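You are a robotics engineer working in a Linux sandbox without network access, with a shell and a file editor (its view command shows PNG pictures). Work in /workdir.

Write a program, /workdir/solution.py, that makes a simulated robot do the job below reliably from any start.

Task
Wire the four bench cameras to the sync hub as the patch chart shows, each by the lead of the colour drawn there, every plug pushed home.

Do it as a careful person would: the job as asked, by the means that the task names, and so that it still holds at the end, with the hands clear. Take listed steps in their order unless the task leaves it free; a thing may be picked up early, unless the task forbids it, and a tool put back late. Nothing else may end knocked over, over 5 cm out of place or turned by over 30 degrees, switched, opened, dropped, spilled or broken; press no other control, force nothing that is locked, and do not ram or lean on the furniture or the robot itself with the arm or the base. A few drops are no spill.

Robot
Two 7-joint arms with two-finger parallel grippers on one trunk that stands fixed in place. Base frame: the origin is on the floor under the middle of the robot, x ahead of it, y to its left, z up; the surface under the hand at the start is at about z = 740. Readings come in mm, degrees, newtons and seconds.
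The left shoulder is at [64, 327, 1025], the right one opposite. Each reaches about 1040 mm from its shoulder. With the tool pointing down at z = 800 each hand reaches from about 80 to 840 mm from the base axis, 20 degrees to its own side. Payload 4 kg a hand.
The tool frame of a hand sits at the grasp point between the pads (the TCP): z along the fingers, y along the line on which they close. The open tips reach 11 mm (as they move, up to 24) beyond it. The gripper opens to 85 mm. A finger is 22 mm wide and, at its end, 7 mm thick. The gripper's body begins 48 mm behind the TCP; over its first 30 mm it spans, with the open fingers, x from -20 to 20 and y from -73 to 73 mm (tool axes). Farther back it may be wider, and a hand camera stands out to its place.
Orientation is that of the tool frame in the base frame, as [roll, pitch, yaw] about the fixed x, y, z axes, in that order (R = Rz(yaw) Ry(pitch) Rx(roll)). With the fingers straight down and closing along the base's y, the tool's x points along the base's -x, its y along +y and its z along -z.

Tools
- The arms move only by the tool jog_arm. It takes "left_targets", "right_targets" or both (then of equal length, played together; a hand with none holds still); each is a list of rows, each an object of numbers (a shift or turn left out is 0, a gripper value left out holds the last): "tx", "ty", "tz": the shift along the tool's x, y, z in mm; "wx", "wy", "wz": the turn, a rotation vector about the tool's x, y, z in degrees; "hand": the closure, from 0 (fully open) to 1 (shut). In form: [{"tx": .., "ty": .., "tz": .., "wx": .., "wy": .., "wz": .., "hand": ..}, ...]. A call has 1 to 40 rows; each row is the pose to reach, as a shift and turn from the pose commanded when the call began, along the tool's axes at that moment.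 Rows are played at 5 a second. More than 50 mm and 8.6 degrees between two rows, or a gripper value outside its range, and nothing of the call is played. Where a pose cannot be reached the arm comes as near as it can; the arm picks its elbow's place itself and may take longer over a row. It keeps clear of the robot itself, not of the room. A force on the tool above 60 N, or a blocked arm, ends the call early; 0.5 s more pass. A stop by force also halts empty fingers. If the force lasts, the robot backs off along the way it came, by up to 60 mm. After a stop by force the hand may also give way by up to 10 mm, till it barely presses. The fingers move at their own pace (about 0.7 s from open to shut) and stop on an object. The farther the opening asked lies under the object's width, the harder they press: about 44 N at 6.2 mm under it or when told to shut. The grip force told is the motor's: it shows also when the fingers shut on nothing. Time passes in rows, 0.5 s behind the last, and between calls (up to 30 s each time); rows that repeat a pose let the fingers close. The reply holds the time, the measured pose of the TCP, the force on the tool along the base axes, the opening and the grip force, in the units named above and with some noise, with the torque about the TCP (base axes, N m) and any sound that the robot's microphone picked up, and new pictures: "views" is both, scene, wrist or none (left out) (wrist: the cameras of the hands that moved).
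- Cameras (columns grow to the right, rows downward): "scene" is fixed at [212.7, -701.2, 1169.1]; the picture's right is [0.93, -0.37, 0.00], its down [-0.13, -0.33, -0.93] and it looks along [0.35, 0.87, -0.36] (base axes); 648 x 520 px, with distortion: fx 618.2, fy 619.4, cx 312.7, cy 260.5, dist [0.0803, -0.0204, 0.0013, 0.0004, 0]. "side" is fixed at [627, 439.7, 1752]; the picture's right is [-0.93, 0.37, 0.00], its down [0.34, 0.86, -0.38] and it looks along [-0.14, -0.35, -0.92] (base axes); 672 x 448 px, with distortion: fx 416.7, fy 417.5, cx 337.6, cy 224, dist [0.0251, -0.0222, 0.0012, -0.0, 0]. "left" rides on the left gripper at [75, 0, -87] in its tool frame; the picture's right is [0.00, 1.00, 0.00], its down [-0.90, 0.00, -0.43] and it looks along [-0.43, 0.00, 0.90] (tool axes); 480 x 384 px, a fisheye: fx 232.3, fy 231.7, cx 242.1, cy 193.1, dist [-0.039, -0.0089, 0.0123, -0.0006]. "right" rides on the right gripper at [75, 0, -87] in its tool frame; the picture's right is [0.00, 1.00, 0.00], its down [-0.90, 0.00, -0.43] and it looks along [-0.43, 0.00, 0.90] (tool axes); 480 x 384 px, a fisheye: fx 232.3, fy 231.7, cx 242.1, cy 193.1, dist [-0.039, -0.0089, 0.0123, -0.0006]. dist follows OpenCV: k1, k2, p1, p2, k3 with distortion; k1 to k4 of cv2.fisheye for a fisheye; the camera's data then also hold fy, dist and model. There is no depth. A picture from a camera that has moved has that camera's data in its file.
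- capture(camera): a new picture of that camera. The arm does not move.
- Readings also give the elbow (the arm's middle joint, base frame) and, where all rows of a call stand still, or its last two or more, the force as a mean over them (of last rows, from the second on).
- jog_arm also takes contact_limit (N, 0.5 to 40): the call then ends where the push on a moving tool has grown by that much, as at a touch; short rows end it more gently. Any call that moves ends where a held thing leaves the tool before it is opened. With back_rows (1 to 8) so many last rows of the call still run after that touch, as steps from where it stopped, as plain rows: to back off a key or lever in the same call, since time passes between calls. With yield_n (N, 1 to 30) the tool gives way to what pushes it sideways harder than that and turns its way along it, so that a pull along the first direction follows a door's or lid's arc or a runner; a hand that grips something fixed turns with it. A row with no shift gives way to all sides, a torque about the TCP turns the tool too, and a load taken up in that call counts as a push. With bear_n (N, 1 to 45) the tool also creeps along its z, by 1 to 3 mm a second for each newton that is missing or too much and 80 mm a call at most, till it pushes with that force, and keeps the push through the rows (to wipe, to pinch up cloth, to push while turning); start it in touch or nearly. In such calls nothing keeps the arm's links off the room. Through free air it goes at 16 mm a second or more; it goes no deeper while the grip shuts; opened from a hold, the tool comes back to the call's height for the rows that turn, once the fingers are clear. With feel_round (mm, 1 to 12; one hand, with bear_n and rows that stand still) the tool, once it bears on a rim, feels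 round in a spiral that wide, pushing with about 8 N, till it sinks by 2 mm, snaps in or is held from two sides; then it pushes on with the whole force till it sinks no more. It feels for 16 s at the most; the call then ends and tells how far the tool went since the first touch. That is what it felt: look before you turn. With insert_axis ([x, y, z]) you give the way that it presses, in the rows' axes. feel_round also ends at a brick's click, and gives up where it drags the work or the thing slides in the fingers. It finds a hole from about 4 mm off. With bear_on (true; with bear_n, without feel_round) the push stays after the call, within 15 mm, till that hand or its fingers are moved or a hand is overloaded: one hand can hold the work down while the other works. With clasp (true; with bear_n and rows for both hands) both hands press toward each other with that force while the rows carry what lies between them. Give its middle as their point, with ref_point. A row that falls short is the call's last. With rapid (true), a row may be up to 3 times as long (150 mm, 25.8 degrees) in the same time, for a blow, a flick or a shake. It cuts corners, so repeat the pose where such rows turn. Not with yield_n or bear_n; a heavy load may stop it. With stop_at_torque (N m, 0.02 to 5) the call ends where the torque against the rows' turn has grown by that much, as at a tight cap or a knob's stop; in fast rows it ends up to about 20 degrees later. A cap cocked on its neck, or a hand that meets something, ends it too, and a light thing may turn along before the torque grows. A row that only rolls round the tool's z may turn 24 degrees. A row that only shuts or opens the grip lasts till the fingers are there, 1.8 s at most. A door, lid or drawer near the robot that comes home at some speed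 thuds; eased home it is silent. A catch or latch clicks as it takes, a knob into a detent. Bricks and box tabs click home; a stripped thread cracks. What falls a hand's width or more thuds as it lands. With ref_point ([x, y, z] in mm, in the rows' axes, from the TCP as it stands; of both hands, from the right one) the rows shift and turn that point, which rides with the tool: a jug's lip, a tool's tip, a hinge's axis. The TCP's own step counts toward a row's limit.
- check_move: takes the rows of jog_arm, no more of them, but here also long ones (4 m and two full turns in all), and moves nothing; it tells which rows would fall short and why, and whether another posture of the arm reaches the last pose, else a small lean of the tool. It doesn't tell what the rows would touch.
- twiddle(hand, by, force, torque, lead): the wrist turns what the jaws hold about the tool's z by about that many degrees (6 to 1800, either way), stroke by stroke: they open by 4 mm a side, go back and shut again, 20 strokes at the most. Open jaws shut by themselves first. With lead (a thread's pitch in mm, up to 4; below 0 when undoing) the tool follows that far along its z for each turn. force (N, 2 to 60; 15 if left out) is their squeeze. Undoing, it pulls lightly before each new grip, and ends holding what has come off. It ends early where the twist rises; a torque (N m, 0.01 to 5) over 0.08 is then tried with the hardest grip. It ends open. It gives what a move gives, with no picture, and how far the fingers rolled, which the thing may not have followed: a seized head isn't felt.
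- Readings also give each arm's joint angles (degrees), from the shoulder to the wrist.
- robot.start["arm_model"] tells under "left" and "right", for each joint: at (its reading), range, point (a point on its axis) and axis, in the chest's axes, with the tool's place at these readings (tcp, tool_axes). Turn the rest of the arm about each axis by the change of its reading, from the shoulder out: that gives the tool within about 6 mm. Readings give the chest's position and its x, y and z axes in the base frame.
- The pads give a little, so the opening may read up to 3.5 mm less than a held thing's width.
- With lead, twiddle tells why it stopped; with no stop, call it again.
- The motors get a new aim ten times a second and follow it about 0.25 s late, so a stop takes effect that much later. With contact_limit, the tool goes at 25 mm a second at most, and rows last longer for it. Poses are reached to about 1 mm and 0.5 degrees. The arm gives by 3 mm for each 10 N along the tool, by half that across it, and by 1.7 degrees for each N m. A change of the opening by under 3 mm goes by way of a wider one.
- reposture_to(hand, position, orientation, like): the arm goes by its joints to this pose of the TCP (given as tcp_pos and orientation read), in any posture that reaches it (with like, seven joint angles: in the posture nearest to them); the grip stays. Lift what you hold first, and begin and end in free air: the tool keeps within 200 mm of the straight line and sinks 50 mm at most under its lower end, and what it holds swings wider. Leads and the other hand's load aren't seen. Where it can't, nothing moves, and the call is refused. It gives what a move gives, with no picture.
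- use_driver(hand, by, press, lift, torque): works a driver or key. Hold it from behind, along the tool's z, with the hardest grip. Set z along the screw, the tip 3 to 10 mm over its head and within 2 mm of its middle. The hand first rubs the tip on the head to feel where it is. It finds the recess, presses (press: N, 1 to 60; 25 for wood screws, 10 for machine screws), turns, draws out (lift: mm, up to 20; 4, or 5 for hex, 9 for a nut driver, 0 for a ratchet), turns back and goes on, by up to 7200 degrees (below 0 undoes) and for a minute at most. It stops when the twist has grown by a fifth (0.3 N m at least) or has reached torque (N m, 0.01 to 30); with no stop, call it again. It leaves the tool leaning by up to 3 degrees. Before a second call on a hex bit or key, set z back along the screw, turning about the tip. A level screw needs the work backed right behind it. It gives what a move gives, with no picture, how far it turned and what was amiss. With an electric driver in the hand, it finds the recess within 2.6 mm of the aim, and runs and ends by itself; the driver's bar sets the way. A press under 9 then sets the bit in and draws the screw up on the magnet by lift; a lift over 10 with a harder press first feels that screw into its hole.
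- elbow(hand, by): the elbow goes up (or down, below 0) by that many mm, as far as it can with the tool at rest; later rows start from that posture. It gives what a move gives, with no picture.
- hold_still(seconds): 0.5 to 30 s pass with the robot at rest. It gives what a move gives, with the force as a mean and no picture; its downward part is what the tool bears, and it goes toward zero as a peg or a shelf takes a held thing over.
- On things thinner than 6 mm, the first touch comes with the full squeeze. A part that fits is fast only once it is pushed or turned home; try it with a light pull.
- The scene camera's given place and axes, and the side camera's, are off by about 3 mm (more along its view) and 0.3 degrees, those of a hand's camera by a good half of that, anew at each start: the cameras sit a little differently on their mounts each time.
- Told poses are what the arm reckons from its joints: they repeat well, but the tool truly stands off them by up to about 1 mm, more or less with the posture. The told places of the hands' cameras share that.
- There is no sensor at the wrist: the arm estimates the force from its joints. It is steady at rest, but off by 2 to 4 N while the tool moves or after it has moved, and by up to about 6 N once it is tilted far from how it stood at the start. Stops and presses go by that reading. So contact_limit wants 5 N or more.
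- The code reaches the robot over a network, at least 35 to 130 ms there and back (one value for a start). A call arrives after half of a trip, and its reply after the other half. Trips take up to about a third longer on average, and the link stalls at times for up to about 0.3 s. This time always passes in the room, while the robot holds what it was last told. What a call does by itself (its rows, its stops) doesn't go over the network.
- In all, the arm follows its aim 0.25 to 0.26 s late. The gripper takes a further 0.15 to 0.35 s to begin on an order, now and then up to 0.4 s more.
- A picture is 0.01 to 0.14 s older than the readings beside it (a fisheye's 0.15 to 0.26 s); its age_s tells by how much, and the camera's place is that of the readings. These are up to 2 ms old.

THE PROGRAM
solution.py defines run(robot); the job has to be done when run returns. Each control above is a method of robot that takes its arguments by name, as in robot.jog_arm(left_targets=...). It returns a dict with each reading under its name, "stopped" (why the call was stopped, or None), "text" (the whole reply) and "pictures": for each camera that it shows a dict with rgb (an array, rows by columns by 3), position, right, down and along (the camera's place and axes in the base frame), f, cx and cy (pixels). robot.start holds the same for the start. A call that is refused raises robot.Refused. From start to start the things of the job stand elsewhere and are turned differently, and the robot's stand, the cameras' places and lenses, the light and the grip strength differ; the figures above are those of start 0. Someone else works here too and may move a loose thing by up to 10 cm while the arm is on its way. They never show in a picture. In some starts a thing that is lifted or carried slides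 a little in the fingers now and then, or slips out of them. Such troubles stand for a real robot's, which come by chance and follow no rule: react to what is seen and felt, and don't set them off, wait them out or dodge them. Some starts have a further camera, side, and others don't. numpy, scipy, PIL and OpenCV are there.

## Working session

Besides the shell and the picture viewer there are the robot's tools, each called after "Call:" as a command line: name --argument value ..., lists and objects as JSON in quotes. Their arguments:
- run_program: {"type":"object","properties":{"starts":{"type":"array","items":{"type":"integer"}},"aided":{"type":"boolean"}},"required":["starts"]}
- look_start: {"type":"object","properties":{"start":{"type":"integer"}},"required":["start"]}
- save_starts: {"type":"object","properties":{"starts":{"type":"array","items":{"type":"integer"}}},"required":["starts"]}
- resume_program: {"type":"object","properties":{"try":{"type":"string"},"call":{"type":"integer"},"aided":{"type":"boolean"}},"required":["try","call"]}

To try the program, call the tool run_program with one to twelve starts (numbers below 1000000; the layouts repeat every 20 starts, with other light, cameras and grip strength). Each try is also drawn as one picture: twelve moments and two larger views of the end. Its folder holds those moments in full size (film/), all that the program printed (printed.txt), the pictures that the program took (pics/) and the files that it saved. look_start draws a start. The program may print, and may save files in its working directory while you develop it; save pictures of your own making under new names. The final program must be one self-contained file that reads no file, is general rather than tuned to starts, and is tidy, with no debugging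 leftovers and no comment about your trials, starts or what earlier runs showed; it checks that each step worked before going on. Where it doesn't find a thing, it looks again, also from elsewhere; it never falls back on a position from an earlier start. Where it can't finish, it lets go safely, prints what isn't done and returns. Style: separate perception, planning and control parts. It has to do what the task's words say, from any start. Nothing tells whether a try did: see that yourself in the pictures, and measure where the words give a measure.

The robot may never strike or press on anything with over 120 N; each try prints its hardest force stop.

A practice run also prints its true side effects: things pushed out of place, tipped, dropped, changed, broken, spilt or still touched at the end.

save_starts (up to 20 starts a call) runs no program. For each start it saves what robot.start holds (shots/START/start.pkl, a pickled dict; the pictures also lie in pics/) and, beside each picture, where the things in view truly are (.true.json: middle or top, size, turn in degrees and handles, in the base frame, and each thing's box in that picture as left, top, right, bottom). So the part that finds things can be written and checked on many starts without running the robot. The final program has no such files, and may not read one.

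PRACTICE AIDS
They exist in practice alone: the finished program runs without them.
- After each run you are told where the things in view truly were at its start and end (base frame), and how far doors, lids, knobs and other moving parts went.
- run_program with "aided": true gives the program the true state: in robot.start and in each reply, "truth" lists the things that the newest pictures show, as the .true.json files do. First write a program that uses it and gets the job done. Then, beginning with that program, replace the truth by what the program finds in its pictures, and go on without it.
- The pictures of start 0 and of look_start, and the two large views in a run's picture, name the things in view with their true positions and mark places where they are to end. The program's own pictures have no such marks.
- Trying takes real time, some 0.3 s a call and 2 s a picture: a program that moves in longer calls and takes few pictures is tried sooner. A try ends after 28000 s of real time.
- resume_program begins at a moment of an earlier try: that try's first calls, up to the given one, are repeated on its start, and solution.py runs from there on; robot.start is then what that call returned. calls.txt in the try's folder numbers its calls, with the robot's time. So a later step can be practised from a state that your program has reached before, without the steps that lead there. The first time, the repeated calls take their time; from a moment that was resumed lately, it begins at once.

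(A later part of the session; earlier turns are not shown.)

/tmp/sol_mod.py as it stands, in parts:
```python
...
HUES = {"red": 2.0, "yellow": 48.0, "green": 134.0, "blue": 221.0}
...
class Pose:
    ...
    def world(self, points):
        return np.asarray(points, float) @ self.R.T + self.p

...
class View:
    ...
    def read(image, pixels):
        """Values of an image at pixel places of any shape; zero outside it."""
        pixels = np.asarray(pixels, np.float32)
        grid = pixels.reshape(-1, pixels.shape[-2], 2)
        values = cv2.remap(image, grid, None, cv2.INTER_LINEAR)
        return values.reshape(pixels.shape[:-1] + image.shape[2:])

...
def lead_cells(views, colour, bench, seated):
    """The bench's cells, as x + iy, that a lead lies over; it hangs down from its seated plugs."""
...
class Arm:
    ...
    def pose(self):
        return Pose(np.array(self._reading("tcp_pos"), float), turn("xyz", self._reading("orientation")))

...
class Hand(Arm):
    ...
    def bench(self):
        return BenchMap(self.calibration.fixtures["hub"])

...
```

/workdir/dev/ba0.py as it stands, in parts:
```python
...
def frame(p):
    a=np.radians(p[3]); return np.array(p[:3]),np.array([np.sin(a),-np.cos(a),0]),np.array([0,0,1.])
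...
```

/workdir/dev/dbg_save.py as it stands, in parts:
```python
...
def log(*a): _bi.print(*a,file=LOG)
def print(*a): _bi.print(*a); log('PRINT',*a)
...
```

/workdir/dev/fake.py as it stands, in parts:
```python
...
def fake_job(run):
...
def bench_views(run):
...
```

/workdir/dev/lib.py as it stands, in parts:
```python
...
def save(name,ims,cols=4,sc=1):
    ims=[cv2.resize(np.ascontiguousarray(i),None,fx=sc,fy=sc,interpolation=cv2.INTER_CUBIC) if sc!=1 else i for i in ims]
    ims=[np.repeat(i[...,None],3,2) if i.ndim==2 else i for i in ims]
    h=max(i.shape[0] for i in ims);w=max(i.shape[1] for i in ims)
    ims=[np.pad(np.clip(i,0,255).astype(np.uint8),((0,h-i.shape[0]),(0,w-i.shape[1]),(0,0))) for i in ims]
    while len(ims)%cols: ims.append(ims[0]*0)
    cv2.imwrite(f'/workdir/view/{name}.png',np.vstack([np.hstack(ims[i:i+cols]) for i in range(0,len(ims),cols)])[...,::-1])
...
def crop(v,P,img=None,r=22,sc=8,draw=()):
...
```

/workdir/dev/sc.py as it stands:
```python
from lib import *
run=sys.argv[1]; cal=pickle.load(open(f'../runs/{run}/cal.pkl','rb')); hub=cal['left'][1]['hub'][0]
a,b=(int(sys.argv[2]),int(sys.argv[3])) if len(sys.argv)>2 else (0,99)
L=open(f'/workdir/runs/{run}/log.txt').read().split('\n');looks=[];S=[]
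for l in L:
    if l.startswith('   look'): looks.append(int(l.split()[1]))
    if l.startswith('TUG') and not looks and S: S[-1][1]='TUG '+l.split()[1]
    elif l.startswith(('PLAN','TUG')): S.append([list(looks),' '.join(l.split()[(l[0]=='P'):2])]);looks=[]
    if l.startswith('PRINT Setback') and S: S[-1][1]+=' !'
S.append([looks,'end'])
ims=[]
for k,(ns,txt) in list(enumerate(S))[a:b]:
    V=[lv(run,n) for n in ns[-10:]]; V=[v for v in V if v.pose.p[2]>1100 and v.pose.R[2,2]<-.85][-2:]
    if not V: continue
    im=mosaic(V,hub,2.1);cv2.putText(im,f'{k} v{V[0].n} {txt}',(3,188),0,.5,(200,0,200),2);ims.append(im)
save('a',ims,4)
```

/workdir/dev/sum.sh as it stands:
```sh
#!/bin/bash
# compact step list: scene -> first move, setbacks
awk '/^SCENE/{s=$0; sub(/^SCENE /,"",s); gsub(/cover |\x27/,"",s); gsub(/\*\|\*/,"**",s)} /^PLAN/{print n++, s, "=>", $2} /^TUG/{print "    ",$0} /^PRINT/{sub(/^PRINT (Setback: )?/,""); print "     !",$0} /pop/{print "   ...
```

View /workdir/view/a.png

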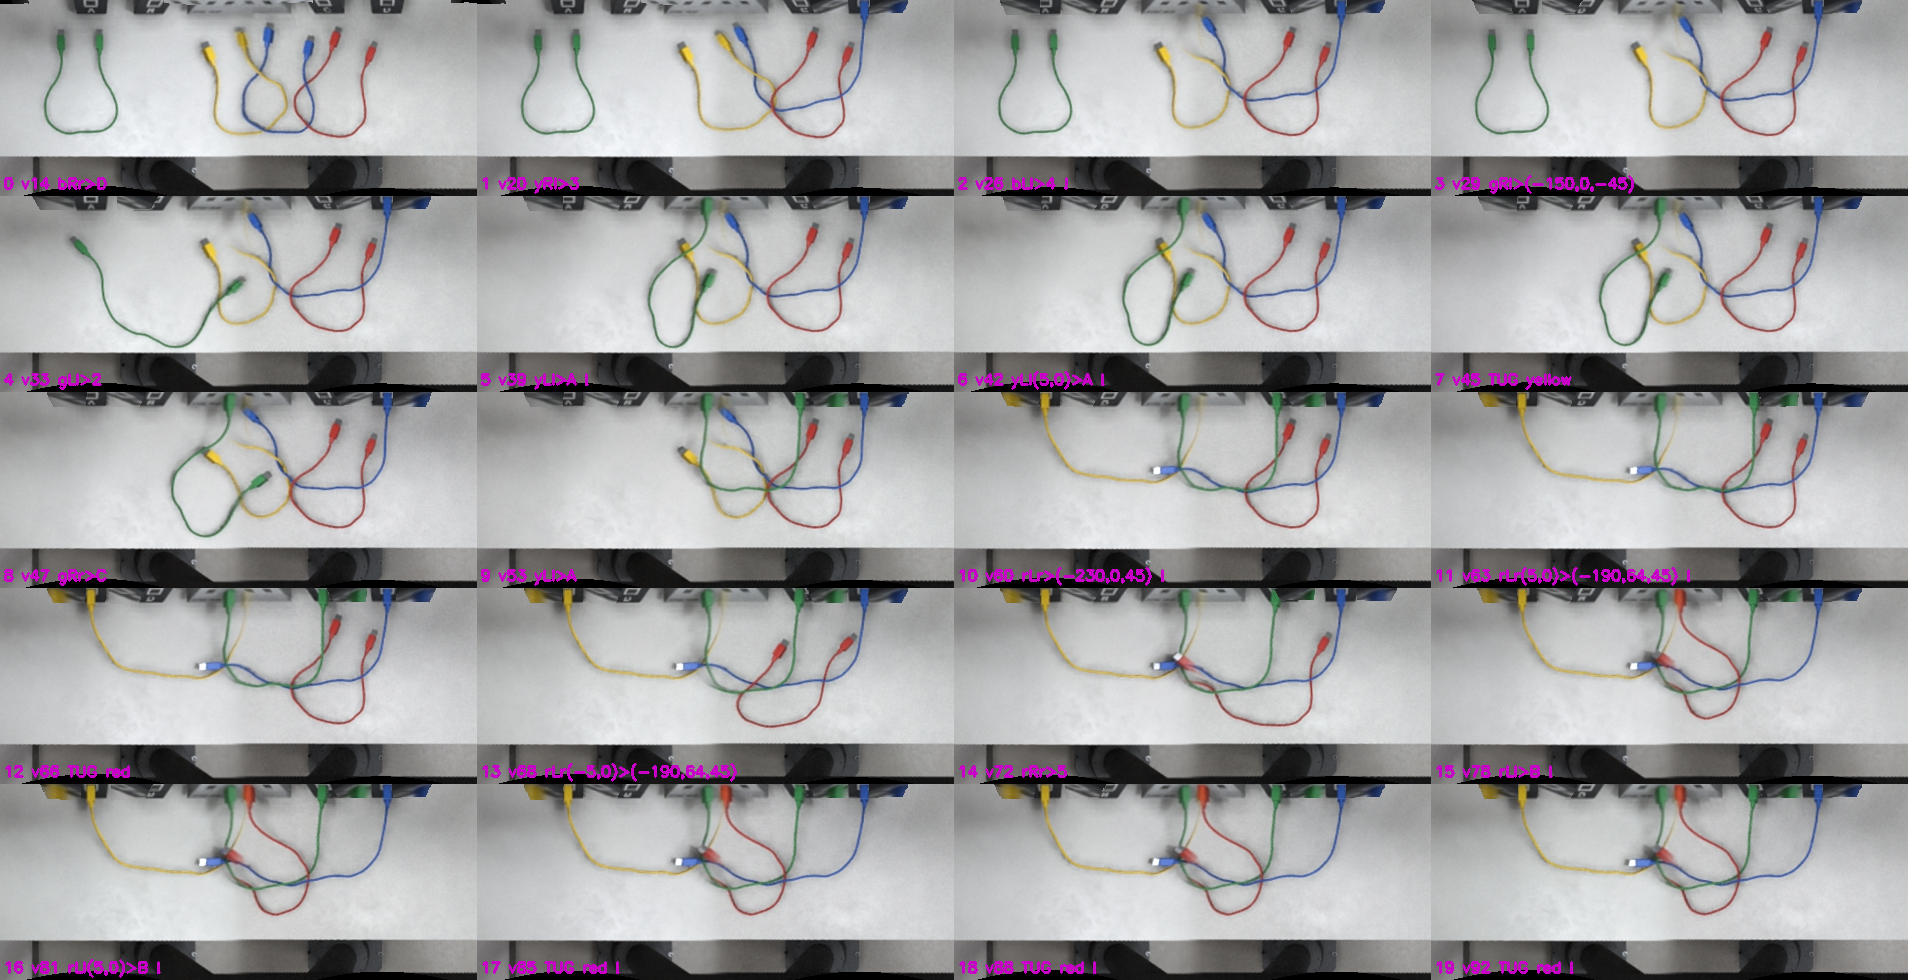

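```bash
cd /workdir; dev/sum.sh 013_start24 | head -24 | cut -c1-150; dev/sum.sh 013_start32 | head -34 | cut -c1-150; cd dev; python3 sc.py 013_start24 0 16; cp ../view/a.png ../view/b.png; python3 sc.py 013_start32 0 20
```

```text
0 y:-86,169,5|-77,90,4 r:-37,-293,-7|-49,-372,-9 g:-116,303,15|-95,220,16 b:-119,-33,18|-98,-111,15 [] => yRl>3
1 y:-85,170,4|* r:-37,-293,-7|-49,-372,-9 g:-116,303,15|-96,219,19 b:-119,-33,18|-98,-111,16 [] => yLl>A
2 y:** r:-37,-293,-7|-49,-372,-9 g:-131,363,27|-78,388,54 b:-119,-33,18|-98,-111,15 [] => bLl>4
3 y:** r:-37,-293,-7|-49,-372,-9 g:-130,363,26|-77,388,55 b:*|-94,-117,-8 [] => rLr>(-150,0,45)
4 y:** r:-149,-2,51|-69,-344,-44 g:-130,363,26|-77,388,55 b:*|-94,-117,-7 [] => rRr>5
5 y:** r:-149,17,39|* g:-130,363,26|-77,388,54 b:*|-92,-118,-9 [rL<b1.0, bR<r0.4] => rLl>B
6 y:** r:** g:-131,363,27|-77,389,54 b:*|-91,-126,-31 [] => bRr>D
7 y:** r:** g:-130,363,26|-77,389,54 b:** [] => gRl(5,0)>(-230,0,-45)
8 y:** r:** g:-126,376,59|-235,4,-61 b:** [] => gLl>2
9 y:** r:** g:*|-235,3,-61 b:** [] => gRr>C
     ! the fingers shut at 13.1 mm, not on the green plug's sides.
10 y:** r:** g:*|-236,3,-63 b:** [] => gRr(5,0)>C
     ! the fingers shut at 13.1 mm, not on the green plug's sides.
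11 y:** r:** g:*|-237,3,-64 b:** [] => gRr>C
     TUG green ('right', (-256, 49, -87), (-259, 109, -42))
12 y:** r:** g:*|-254,39,-73 b:** [] => gRr>C
     ! the fingers shut at 13.1 mm, not on the green plug's sides.
13 y:** r:** g:*|-255,40,-74 b:** [] => gRr(5,0)>C
     ! the fingers shut at 12.7 mm, not on the green plug's sides.
14 y:** r:** g:*|-257,40,-76 b:** [] => gRr>C
     TUG green ('right', (-248, 102, -7), (-159, 92, 83))
15 y:** r:** g:*|-154,2,-69 b:** [gR<y0.0, gR<r1.0] => gRr>C
     ! the green plug lies under another lead.
16 y:** r:** g:*|-164,31,-65 b:** [gR<r1.0] => gRr(5,0)>C
0 y:-129,59,22|-92,-16,24 r:-59,-220,-16|-84,-297,-18 g:-156,303,9|-144,224,7 b:-94,-77,9|-92,-157,6 [] => yRl>3
1 y:-128,59,8|* r:-59,-220,-16|-84,-297,-18 g:-156,304,9|-144,224,7 b:-96,-76,8|-92,-157,6 [] => yLl>A
2 y:** r:-59,-220,-16|-84,-297,-18 g:-156,303,10|-140,225,6 b:-96,-76,8|-92,-157,6 [gR<y1.0] => bLl>4
3 y:** r:-59,-221,-20|-85,-297,-23 g:-156,304,10|-140,225,6 b:*|-81,-169,-12 [gR<y1.0] => rLr>(-70,96,45)
     TUG blue None
4 y:** r:-73,105,52|-87,-298,-57 g:-156,304,10|-141,225,8 [gR<y1.0] => rRr>5
5 y:** r:-74,104,53|* g:-156,304,10|-141,226,8 b:*|-99,58,45 [gR<y1.0, bR<y1.0, bR<r1.0] => rLl>B
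     ! the fingers shut at 18.4 mm, not on the red plug's sides.
6 y:** r:-73,104,55|* g:-156,304,10|-141,225,8 b:*|-97,56,37 [gR<y1.0, bR<y1.0, bR<r1.0] => rLl(5,0)>B
     ! the fingers shut at 18.4 mm, not on the red plug's sides.
     TUG blue None
7 y:** r:-75,104,57|* g:-156,303,9|-141,225,8 [gR<y1.0] => rLl>B
     TUG red ('left', (-194, 4, 40), (-240, -34, 40))
8 y:** r:-122,72,66|* g:-156,304,10|-149,224,5 b:*|-98,38,-1 [rL<y1.0, rL<b0.8, gR<y1.0, bR<y0.7, bR<r1.0] => rLl>B
9 y:** r:** g:-156,304,10|-140,225,7 b:*|-61,267,63 [gR<y1.0] => gRl>(-110,-96,-45)
10 y:** r:** g:-97,378,82|-108,-99,-69 b:*|-38,241,51 [] => gLl>2
11 y:** r:** g:*|-102,-106,-74 b:*|-38,240,56 [] => gRr>C
12 y:** r:** g:** b:*|-61,206,61 [] => bRl>(-150,-128,-45)
     ! there is no room for the hand at the blue plug.
13 y:** r:** g:** b:*|-61,206,62 [] => bRl(5,0)>(-150,-128,-45)
     ! there is no room for the hand at the blue plug.
14 y:** r:** g:** b:*|-61,206,61 [] => bRl>(-150,-128,-45)
     TUG blue ('left', (-88, 153, 52), (-97, 94, 7))
15 y:** r:** g:** b:*|-51,182,57 [bR<r1.0] => bRl>(-190,-128,-45)
     pop
16 y:** r:-47,39,51|* g:-108,-52,-37|* b:*|-135,-38,-18 [gL<r0.4, gL<b1.0, bR<r1.0, bR<g1.0] => bRr>D
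     ! the blue plug isn't where it was.
17 y:** r:-49,38,50|* g:-105,-53,-37|* b:*|-138,-38,-18 [gL<r0.0, gL<b1.0, bR<r1.0, bR<g1.0] => bRr(5,0)>D
     ! something is in the way of the right hand's fingers.
18 y:** r:-44,29,36|* g:-90,-54,11|* b:*|-207,-16,40 [gL<r1.0, gL<b1.0, bR<g1.0] => bRr>D
     TUG blue ('right', (-163, -59, -7), (-156, 1, -7))
19 y:** r:-20,36,9|* g:-84,-16,1|* b:*|-205,4,47 [] => bRr>D
     ! the fingers shut at 16.3 mm, not on the blue plug's sides.
20 y:** r:-20,35,9|* g:-84,-17,2|* b:*|-205,5,46 [] => bRr(5,0)>D
```

View /workdir/view/b.png

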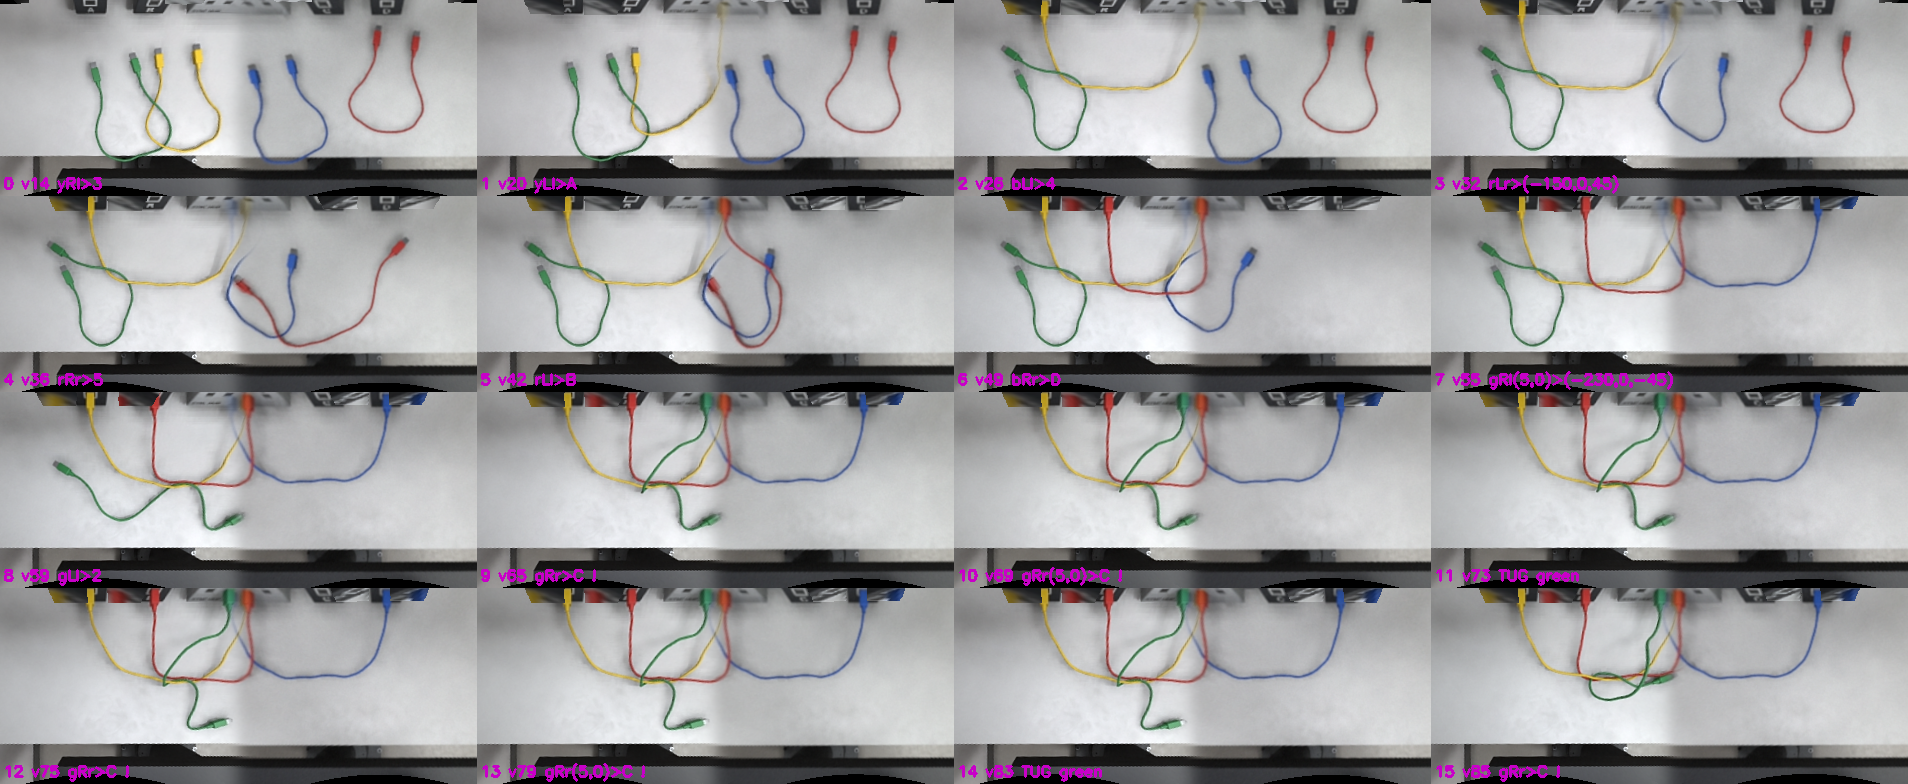

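View /workdir/view/a.png

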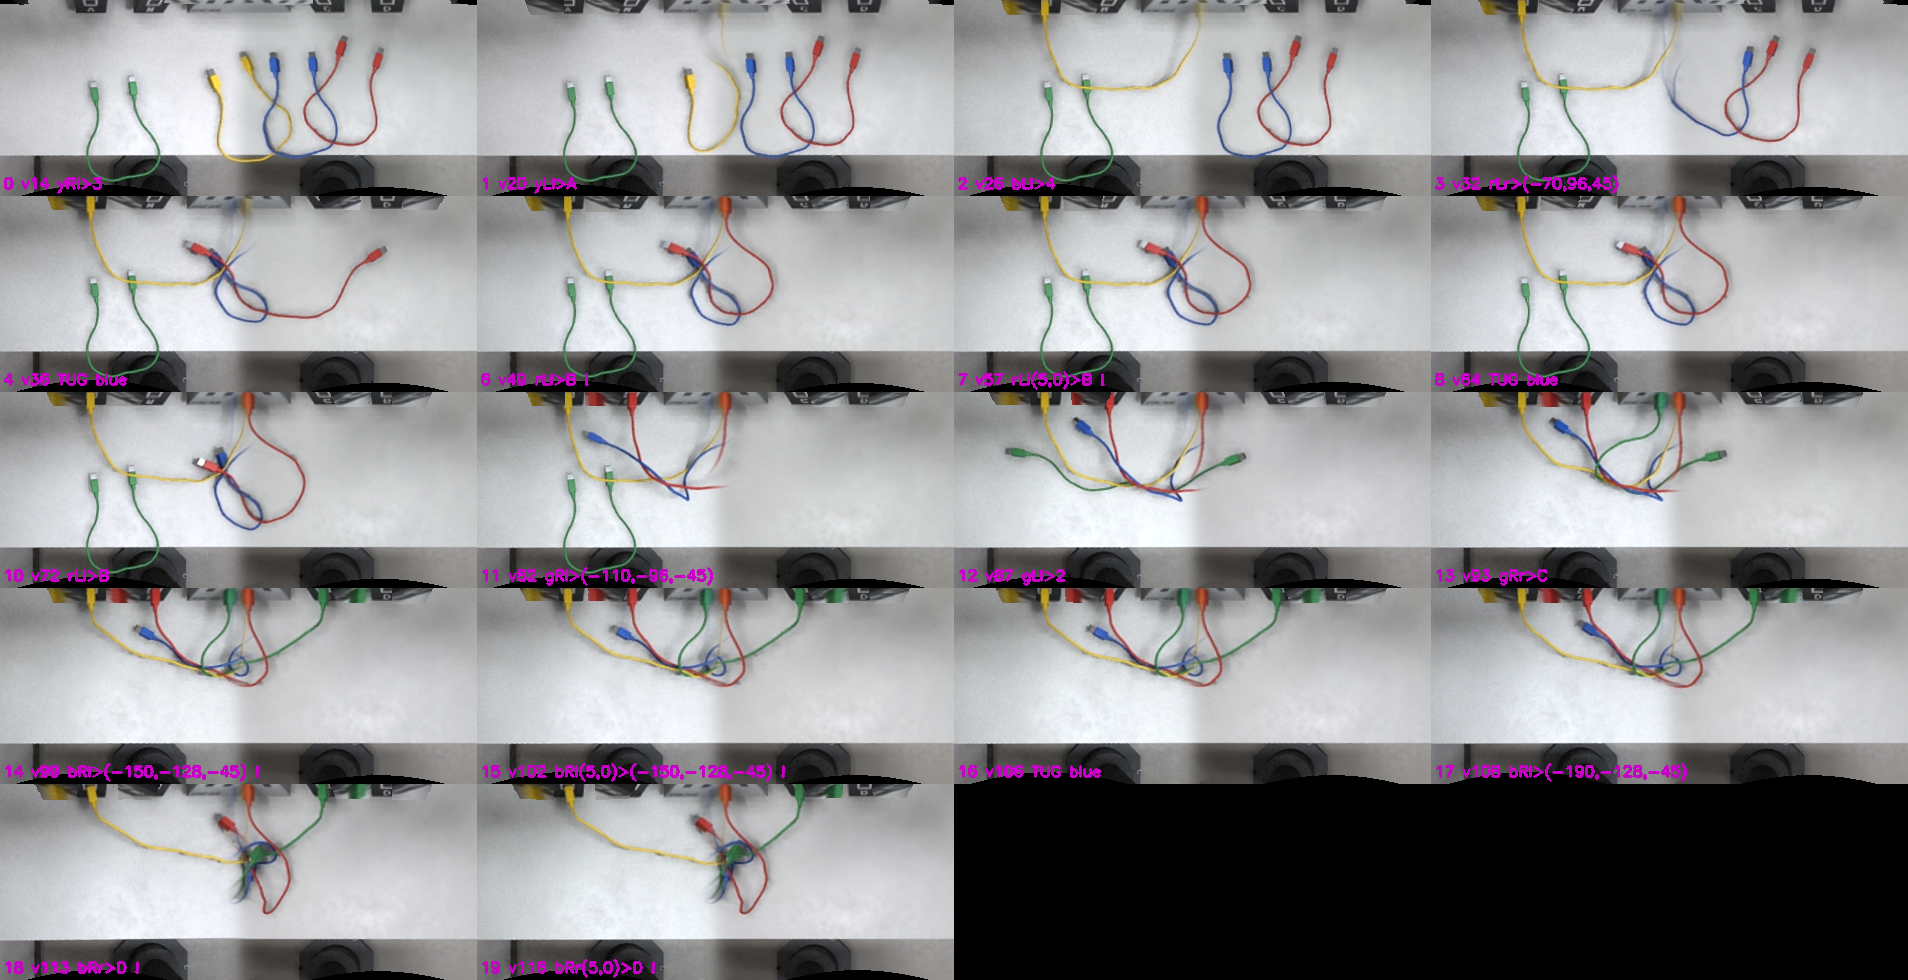

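```bash
cd /workdir/dev; cat > t25.py <<'E'
from fake import *
ims=[]
for s in (21,24,25,26,27,28,29,30,31,32,33,34):
    run=f'013_start{s}'; job=fake_job(run); V=bench_views(run)[0][-2:]
    cells={c:lead_cells(V,c,job.bench,[]) for c in HUES}; n=0
    for a,b in itertools.combinations(HUES,2):
        d=np.abs(cells[a][:,None]-cells[b]); i,j=np.nonzero(d<4.5); P=(cells[a][i]+cells[b][j])/2
        while len(P):
            near=np.abs(P-P[0])<25; c=P[near].mean(); P=P[~near]; n+=1
            w=job.bench.frame.world([c.real,c.imag,5]); v=min(V,key=lambda v:np.linalg.norm(v.pose.p-w))
            im=np.ascontiguousarray(crop(v,w,r=14,sc=6)); cv2.putText(im,f'{s} {c.real:.0f},{c.imag:.0f}',(2,14),0,.5,(0,0,0),1); ims.append(im)
    print(s,n,end='; ')
save('a',ims,10)
E
python3 t25.py
```

```text
21 4; 24 2; 25 4; 26 4; 27 2; 28 0; 29 3; 30 4; 31 0; 32 4; 33 7; 34 2; 
```

View /workdir/view/a.png

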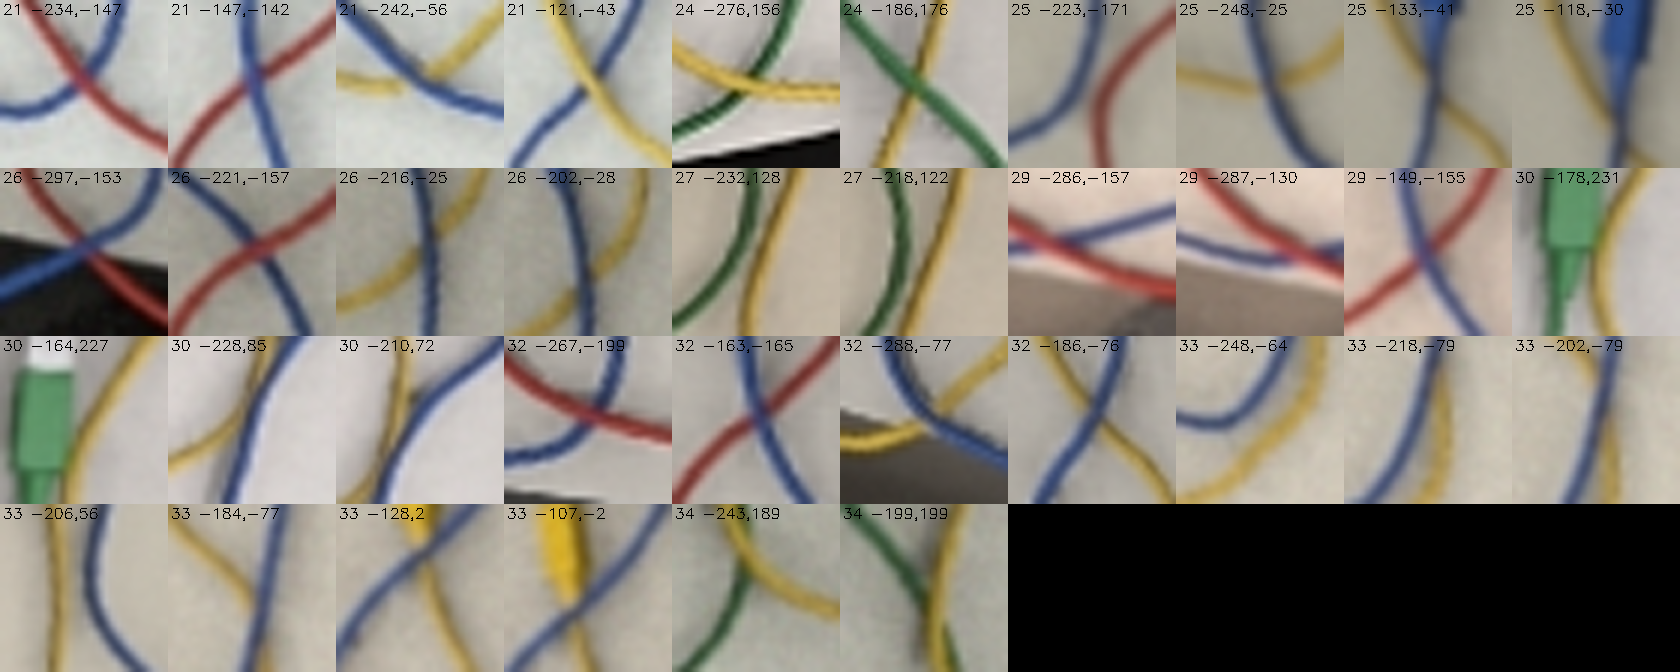

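```bash
cd /workdir; dev/sum.sh 013_start27 | grep -v "no room" | head -42 | cut -c1-140; cd dev; python3 sc.py 013_start27 0 20
```

```text
0 y:-112,107,5|-102,28,3 r:-85,-302,20|-57,-378,19 g:-57,243,1|-56,163,-1 b:-68,-104,12|-54,-183,11 [] => yRl>3
1 y:-111,109,20|* r:-85,-302,20|-57,-378,19 g:-57,243,1|-56,163,-2 b:-69,-104,13|-53,-183,11 [] => yLl>A
2 y:** r:-85,-302,20|-57,-378,19 g:-57,243,1|-57,162,-1 b:-69,-104,13|-53,-183,11 [] => bLl>4
3 y:** r:-85,-302,20|-57,-378,19 g:-57,243,1|-56,162,-2 b:*|-53,-187,-21 [] => rLr>(-150,0,45)
4 y:** r:-149,0,52|-78,-353,-47 g:-57,243,1|-56,162,-2 b:*|-52,-188,-22 [rL<b0.4] => bRr>D
5 y:** r:-96,-94,41|-76,-346,-32 g:-57,243,1|-56,162,-1 b:** [] => rLl>(-150,0,45)
     ! the red plug slipped out of the fingers.
6 y:** r:-88,-104,29|-76,-346,-29 g:-57,243,0|-57,162,-2 b:** [] => rLr>(-150,0,45)
7 y:** r:-150,0,51|-79,-342,-41 g:-57,243,0|-56,162,-2 b:** [] => rRr>5
     ! the red plug slipped out of the fingers.
8 y:** r:-150,0,56|-70,-324,-31 g:-57,243,1|-56,162,-2 b:** [rR<b1.0] => rRr(5,0)>5
9 y:** r:-130,22,33|* g:-57,243,0|-56,162,-2 b:** [rL<y0.1] => gRl>(-70,-128,-45)
10 y:** r:-126,26,30|* g:-11,278,50|-88,-139,-80 b:** [rL<y1.0] => gLl>2
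11 y:** r:-128,26,30|* g:-11,277,50|-88,-139,-80 b:** [rL<y1.0] => gLl(5,0)>2
12 y:** r:-128,26,30|* g:-11,277,50|-88,-139,-80 b:** [rL<y1.0] => gLl>2
     TUG green ('left', (-58, 223, 32), (-109, 191, 32))
13 y:** r:-128,24,34|* g:3,260,40|-88,-144,-84 b:** [rL<y1.0, rL<g0.2] => gLl>2
14 y:** r:-128,24,34|* g:2,260,41|-88,-144,-84 b:** [rL<y1.0, rL<g0.3] => gLl(5,0)>2
15 y:** r:-128,24,34|* g:2,259,40|-88,-144,-84 b:** [rL<y1.0, rL<g0.3] => gLl>2
     TUG green ('left', (-76, 209, 7), (-135, 202, 7))
16 y:** r:-128,24,34|* g:-10,268,44|-88,-146,-85 b:** [rL<y1.0, rL<g0.3] => gLl>2
17 y:** r:-128,24,34|* g:-11,267,44|-88,-146,-85 b:** [rL<y1.0, rL<g0.4] => gLl(5,0)>2
18 y:** r:-128,24,35|* g:-10,268,44|-87,-146,-85 b:** [rL<y1.0, rL<g0.2] => gLl>2
     TUG green ('left', (-121, 205, 18), (-178, 187, 18))
     pop
19 y:-57,246,29|* r:-127,26,28|* g:-9,296,60|-90,-133,-83 b:** [yL<g1.0, rL<y1.0] => gLl>2
20 y:-57,246,29|* r:-127,26,29|* g:-8,296,60|-90,-133,-83 b:** [yL<g0.8, rL<y1.0] => gLl(5,0)>2
21 y:-57,247,29|* r:-127,26,29|* g:-9,296,60|-90,-133,-83 b:** [yL<g0.7, rL<y1.0] => gLl>2
     TUG green ('left', (-158, 132, 85), (-166, 42, 85))
22 y:-56,247,29|* r:-127,27,28|* g:-32,214,61|-37,-167,-44 b:** [rL<y1.0] => gLl>2
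23 y:-57,247,29|* r:-127,27,28|* g:-32,214,61|-37,-168,-44 b:** [rL<y1.0] => gLl(5,0)>2
24 y:-57,247,29|* r:-127,27,28|* g:-33,214,61|-37,-168,-44 b:** [rL<y1.0] => gLl>2
     TUG green ('left', (-55, 169, 58), (-87, 118, 58))
25 y:-57,247,30|* r:-130,24,35|* g:-54,159,49|-38,-166,-46 b:** [rL<y1.0] => gLl>2
26 y:-57,247,30|* r:-127,27,30|* g:*|-38,-166,-45 b:** [rL<y1.0] => gRr>C
27 y:-57,247,30|* r:-131,23,35|* g:** b:** [rL<y1.0, rL<g0.6] => rLl(5,0)>B
     ! the red plug lies under another lead.
28 y:-56,247,30|* r:-131,24,35|* g:** b:** [rL<y1.0, rL<g0.6] => rLl>B
     ! the red plug lies under another lead.
29 y:-56,247,30|* r:-131,24,35|* g:** b:** [rL<y1.0, rL<g0.7] => rLl(5,0)>B
     TUG red ('right', (-202, -15, 19), (-287, -43, 19))
     ! Giving up: too many moves have failed.
```

View /workdir/view/a.png

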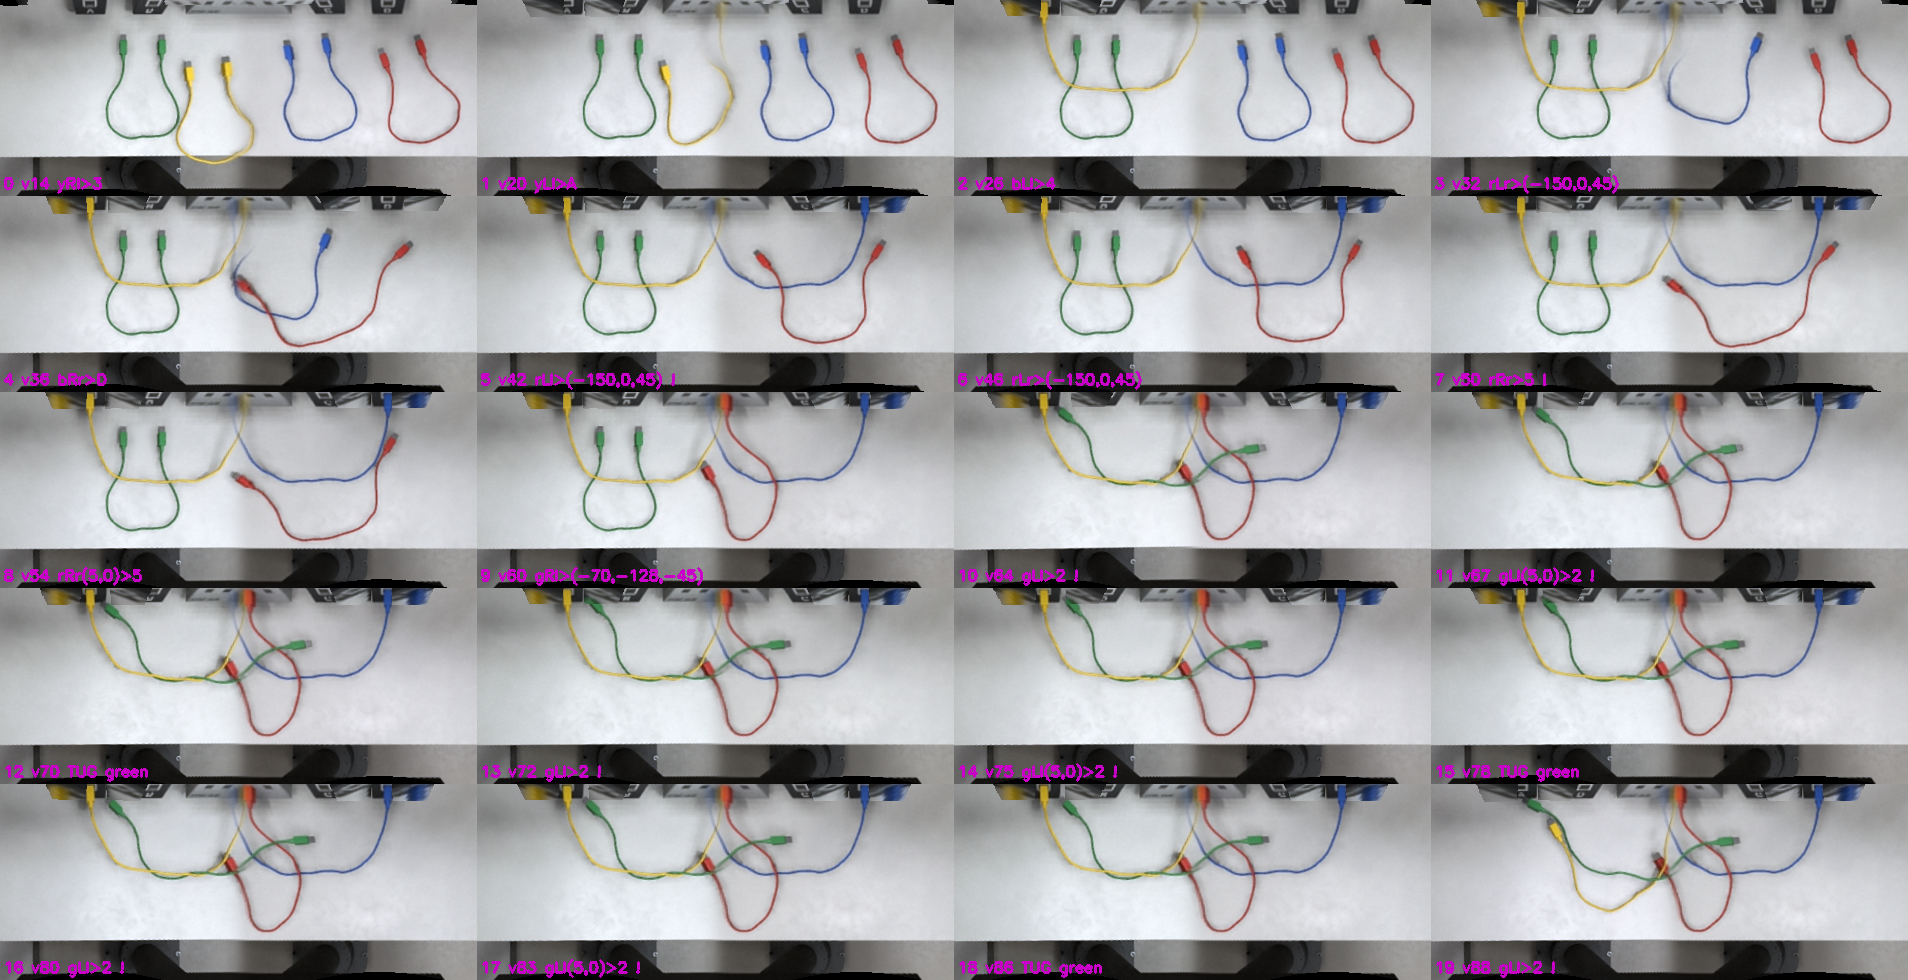

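```bash
cd /workdir/dev; cat > t26.py <<'E'
import re,glob,math,sys
def parse(l):
    d={}
    for c,a,b in re.findall(r'(\w):([^ |]+)\|([^ ]+)',l.split('cover')[0]):
        for e,t in zip('LR',(a,b)): d[c+e]=None if t=='*' else tuple(map(int,t.split(',')))
    return d
for run in sys.argv[1:]:
    L=open(f'../runs/{run}/log.txt').read().split('\n'); S=[]
    for l in L:
        if l.startswith('SCENE'): S.append([parse(l),''])
        elif l.startswith('PLAN'): S[-1][1]=(l.split()+[''])[1]
        elif l.startswith('TUG') and S and 'None' not in l: S[-1][1]+='T'+l.split()[1][0]
        elif l.startswith('PRINT Setback') and S: S[-1][1]+='!'
    out=[]
    for (a,m),(b,_) in zip(S,S[1:]+[[{},'']]):
        mv=[f"{k}{math.dist(a[k][:2],b[k][:2]):.0f}" for k in a if k!=m[:2] and a[k] and b.get(k) and math.dist(a[k][:2],b[k][:2])>14]
        mv+=[k+'OUT' for k in a if a[k] is None and b.get(k)]
        m=re.sub(r'[lr](\([^>]*\))?>','>',m,1); m=re.sub(r',-?\d+\)',')',m)
        out.append(m+('['+' '.join(mv)+']' if mv else ''))
    print(run[-7:],*out[:22])
E
python3 t26.py 013_start{25,26,28,29,30,31,33,34} 011_start{2,3,16} 010_start{0,16}
```

```text
start25 gR>(-150,0) gL>2[gR19] gR>C yL>A[yR45 bL42] rL>(-190,64)[rR44] rR>5 rL>B bL>4 yR>3 bR>D
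start26 bL>4 rL>(-190,64)[bR107] rR>5 rL>B[bR99] bR>D! bR>D! bR>DTb bR>D yR>3 gR>(-110,0) yL>A[gR88] gL>(-230,128)[gR26] gR>C[gL34] gL>2
start28 yR>3 bL>4 rL>(-70,0)[rR16] rR>5! rR>5! rR>5Tr rR>5[rL14] rL>B bR>D gR>(-190,-64) gL>2 gR>C yL>A
start29 yR>3[yL35] bL>4[bR15] rL>(-70,64)[bR112] rR>5[rL36] bR>D! bR>D! bR>D! bR>D! bR>D! bR>D! bR>DTb![yL70 rL67 gR16] rL>B[bR83] bR>(-70,-128)! bR>(-70,-128) bR>D gR>(-230,0)[gL83] gL>2[gR34] gR>C yL>A
start30 bL>4 yR>3 gR>(-110,-64) gL>2 gR>C yL>A rL>(-230,0)[rR49] rR>5[rL18] rL>B bR>D
start31 yR>3 bL>4 rL>(-110,64) rR>5 rL>B bR>D gR>(-230,-64)[gL38] gL>2[gR14] gR>C yL>A
start33 bL>4! bL>4 bR>D yR>3 rL>(-150,32) rR>5 gR>(-190,0) gL>2[gR16] gR>C[rL37] yL>A[rL72] rL>B rL>B
start34 gR>(-70,0) gL>2 gR>C yL>A yR>3 bL>4 rL>(-190,64)[rR57] rR>5 rL>B bR>D
_start2 yR>3 bL>4 rL>(-110,64) rR>5 rL>B bR>D gR>(-190,-64)[gL38] gL>2 gR>C yL>A
_start3 yR>3 gR>(-150,0) yL>A[gR103] bL>4 rL>(-230,32)[rR27] bR>(-70,-256) gL>(-70,160) rR>5[rL19] gR>C[rL45 gL32] gL>2 rL>B bR>D
start16 bL>4 bR>(-110,-128) rL>(-150,0) rR>5[rL17] rL>B bR>D yR>3[gR39] gR>(-190,-64)[yL38] gL>2 gR>C yL>A! yL>A[rLOUT] rL>B
_start0 yR>3 gR>(-195,-16)[gL51] gL>2 yL>A[gR103] rL>(-195,48)[rR39] bL>4 rR>5 bR>D gR>C[rL56] rL>B![gROUT] rL>B[gR126] gR>C
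start16 bL>4 yR>3[gR43] gR>(-120,-112) gL>2 yL>A rL>(-160,16) bR>(-80,-336)[rL45 gR148] rR>(-80,-80)[gR35 bR65] rL>B[rR29 gR82 bR177] gR>C bR>D[rR136] rR>5! rR>5! rR>5! rR>5! rR>5! rR>5! rR>5! rR>5! rR>(-195,48)! rR>5! rR>(-195,48)[bROUT]/workdir/dev/t26.py:18: DeprecationWarning: 'count' is passed as positional argument
  m=re.sub(r'[lr](\([^>]*\))?>','>',m,1); m=re.sub(r',-?\d+\)',')',m)
```

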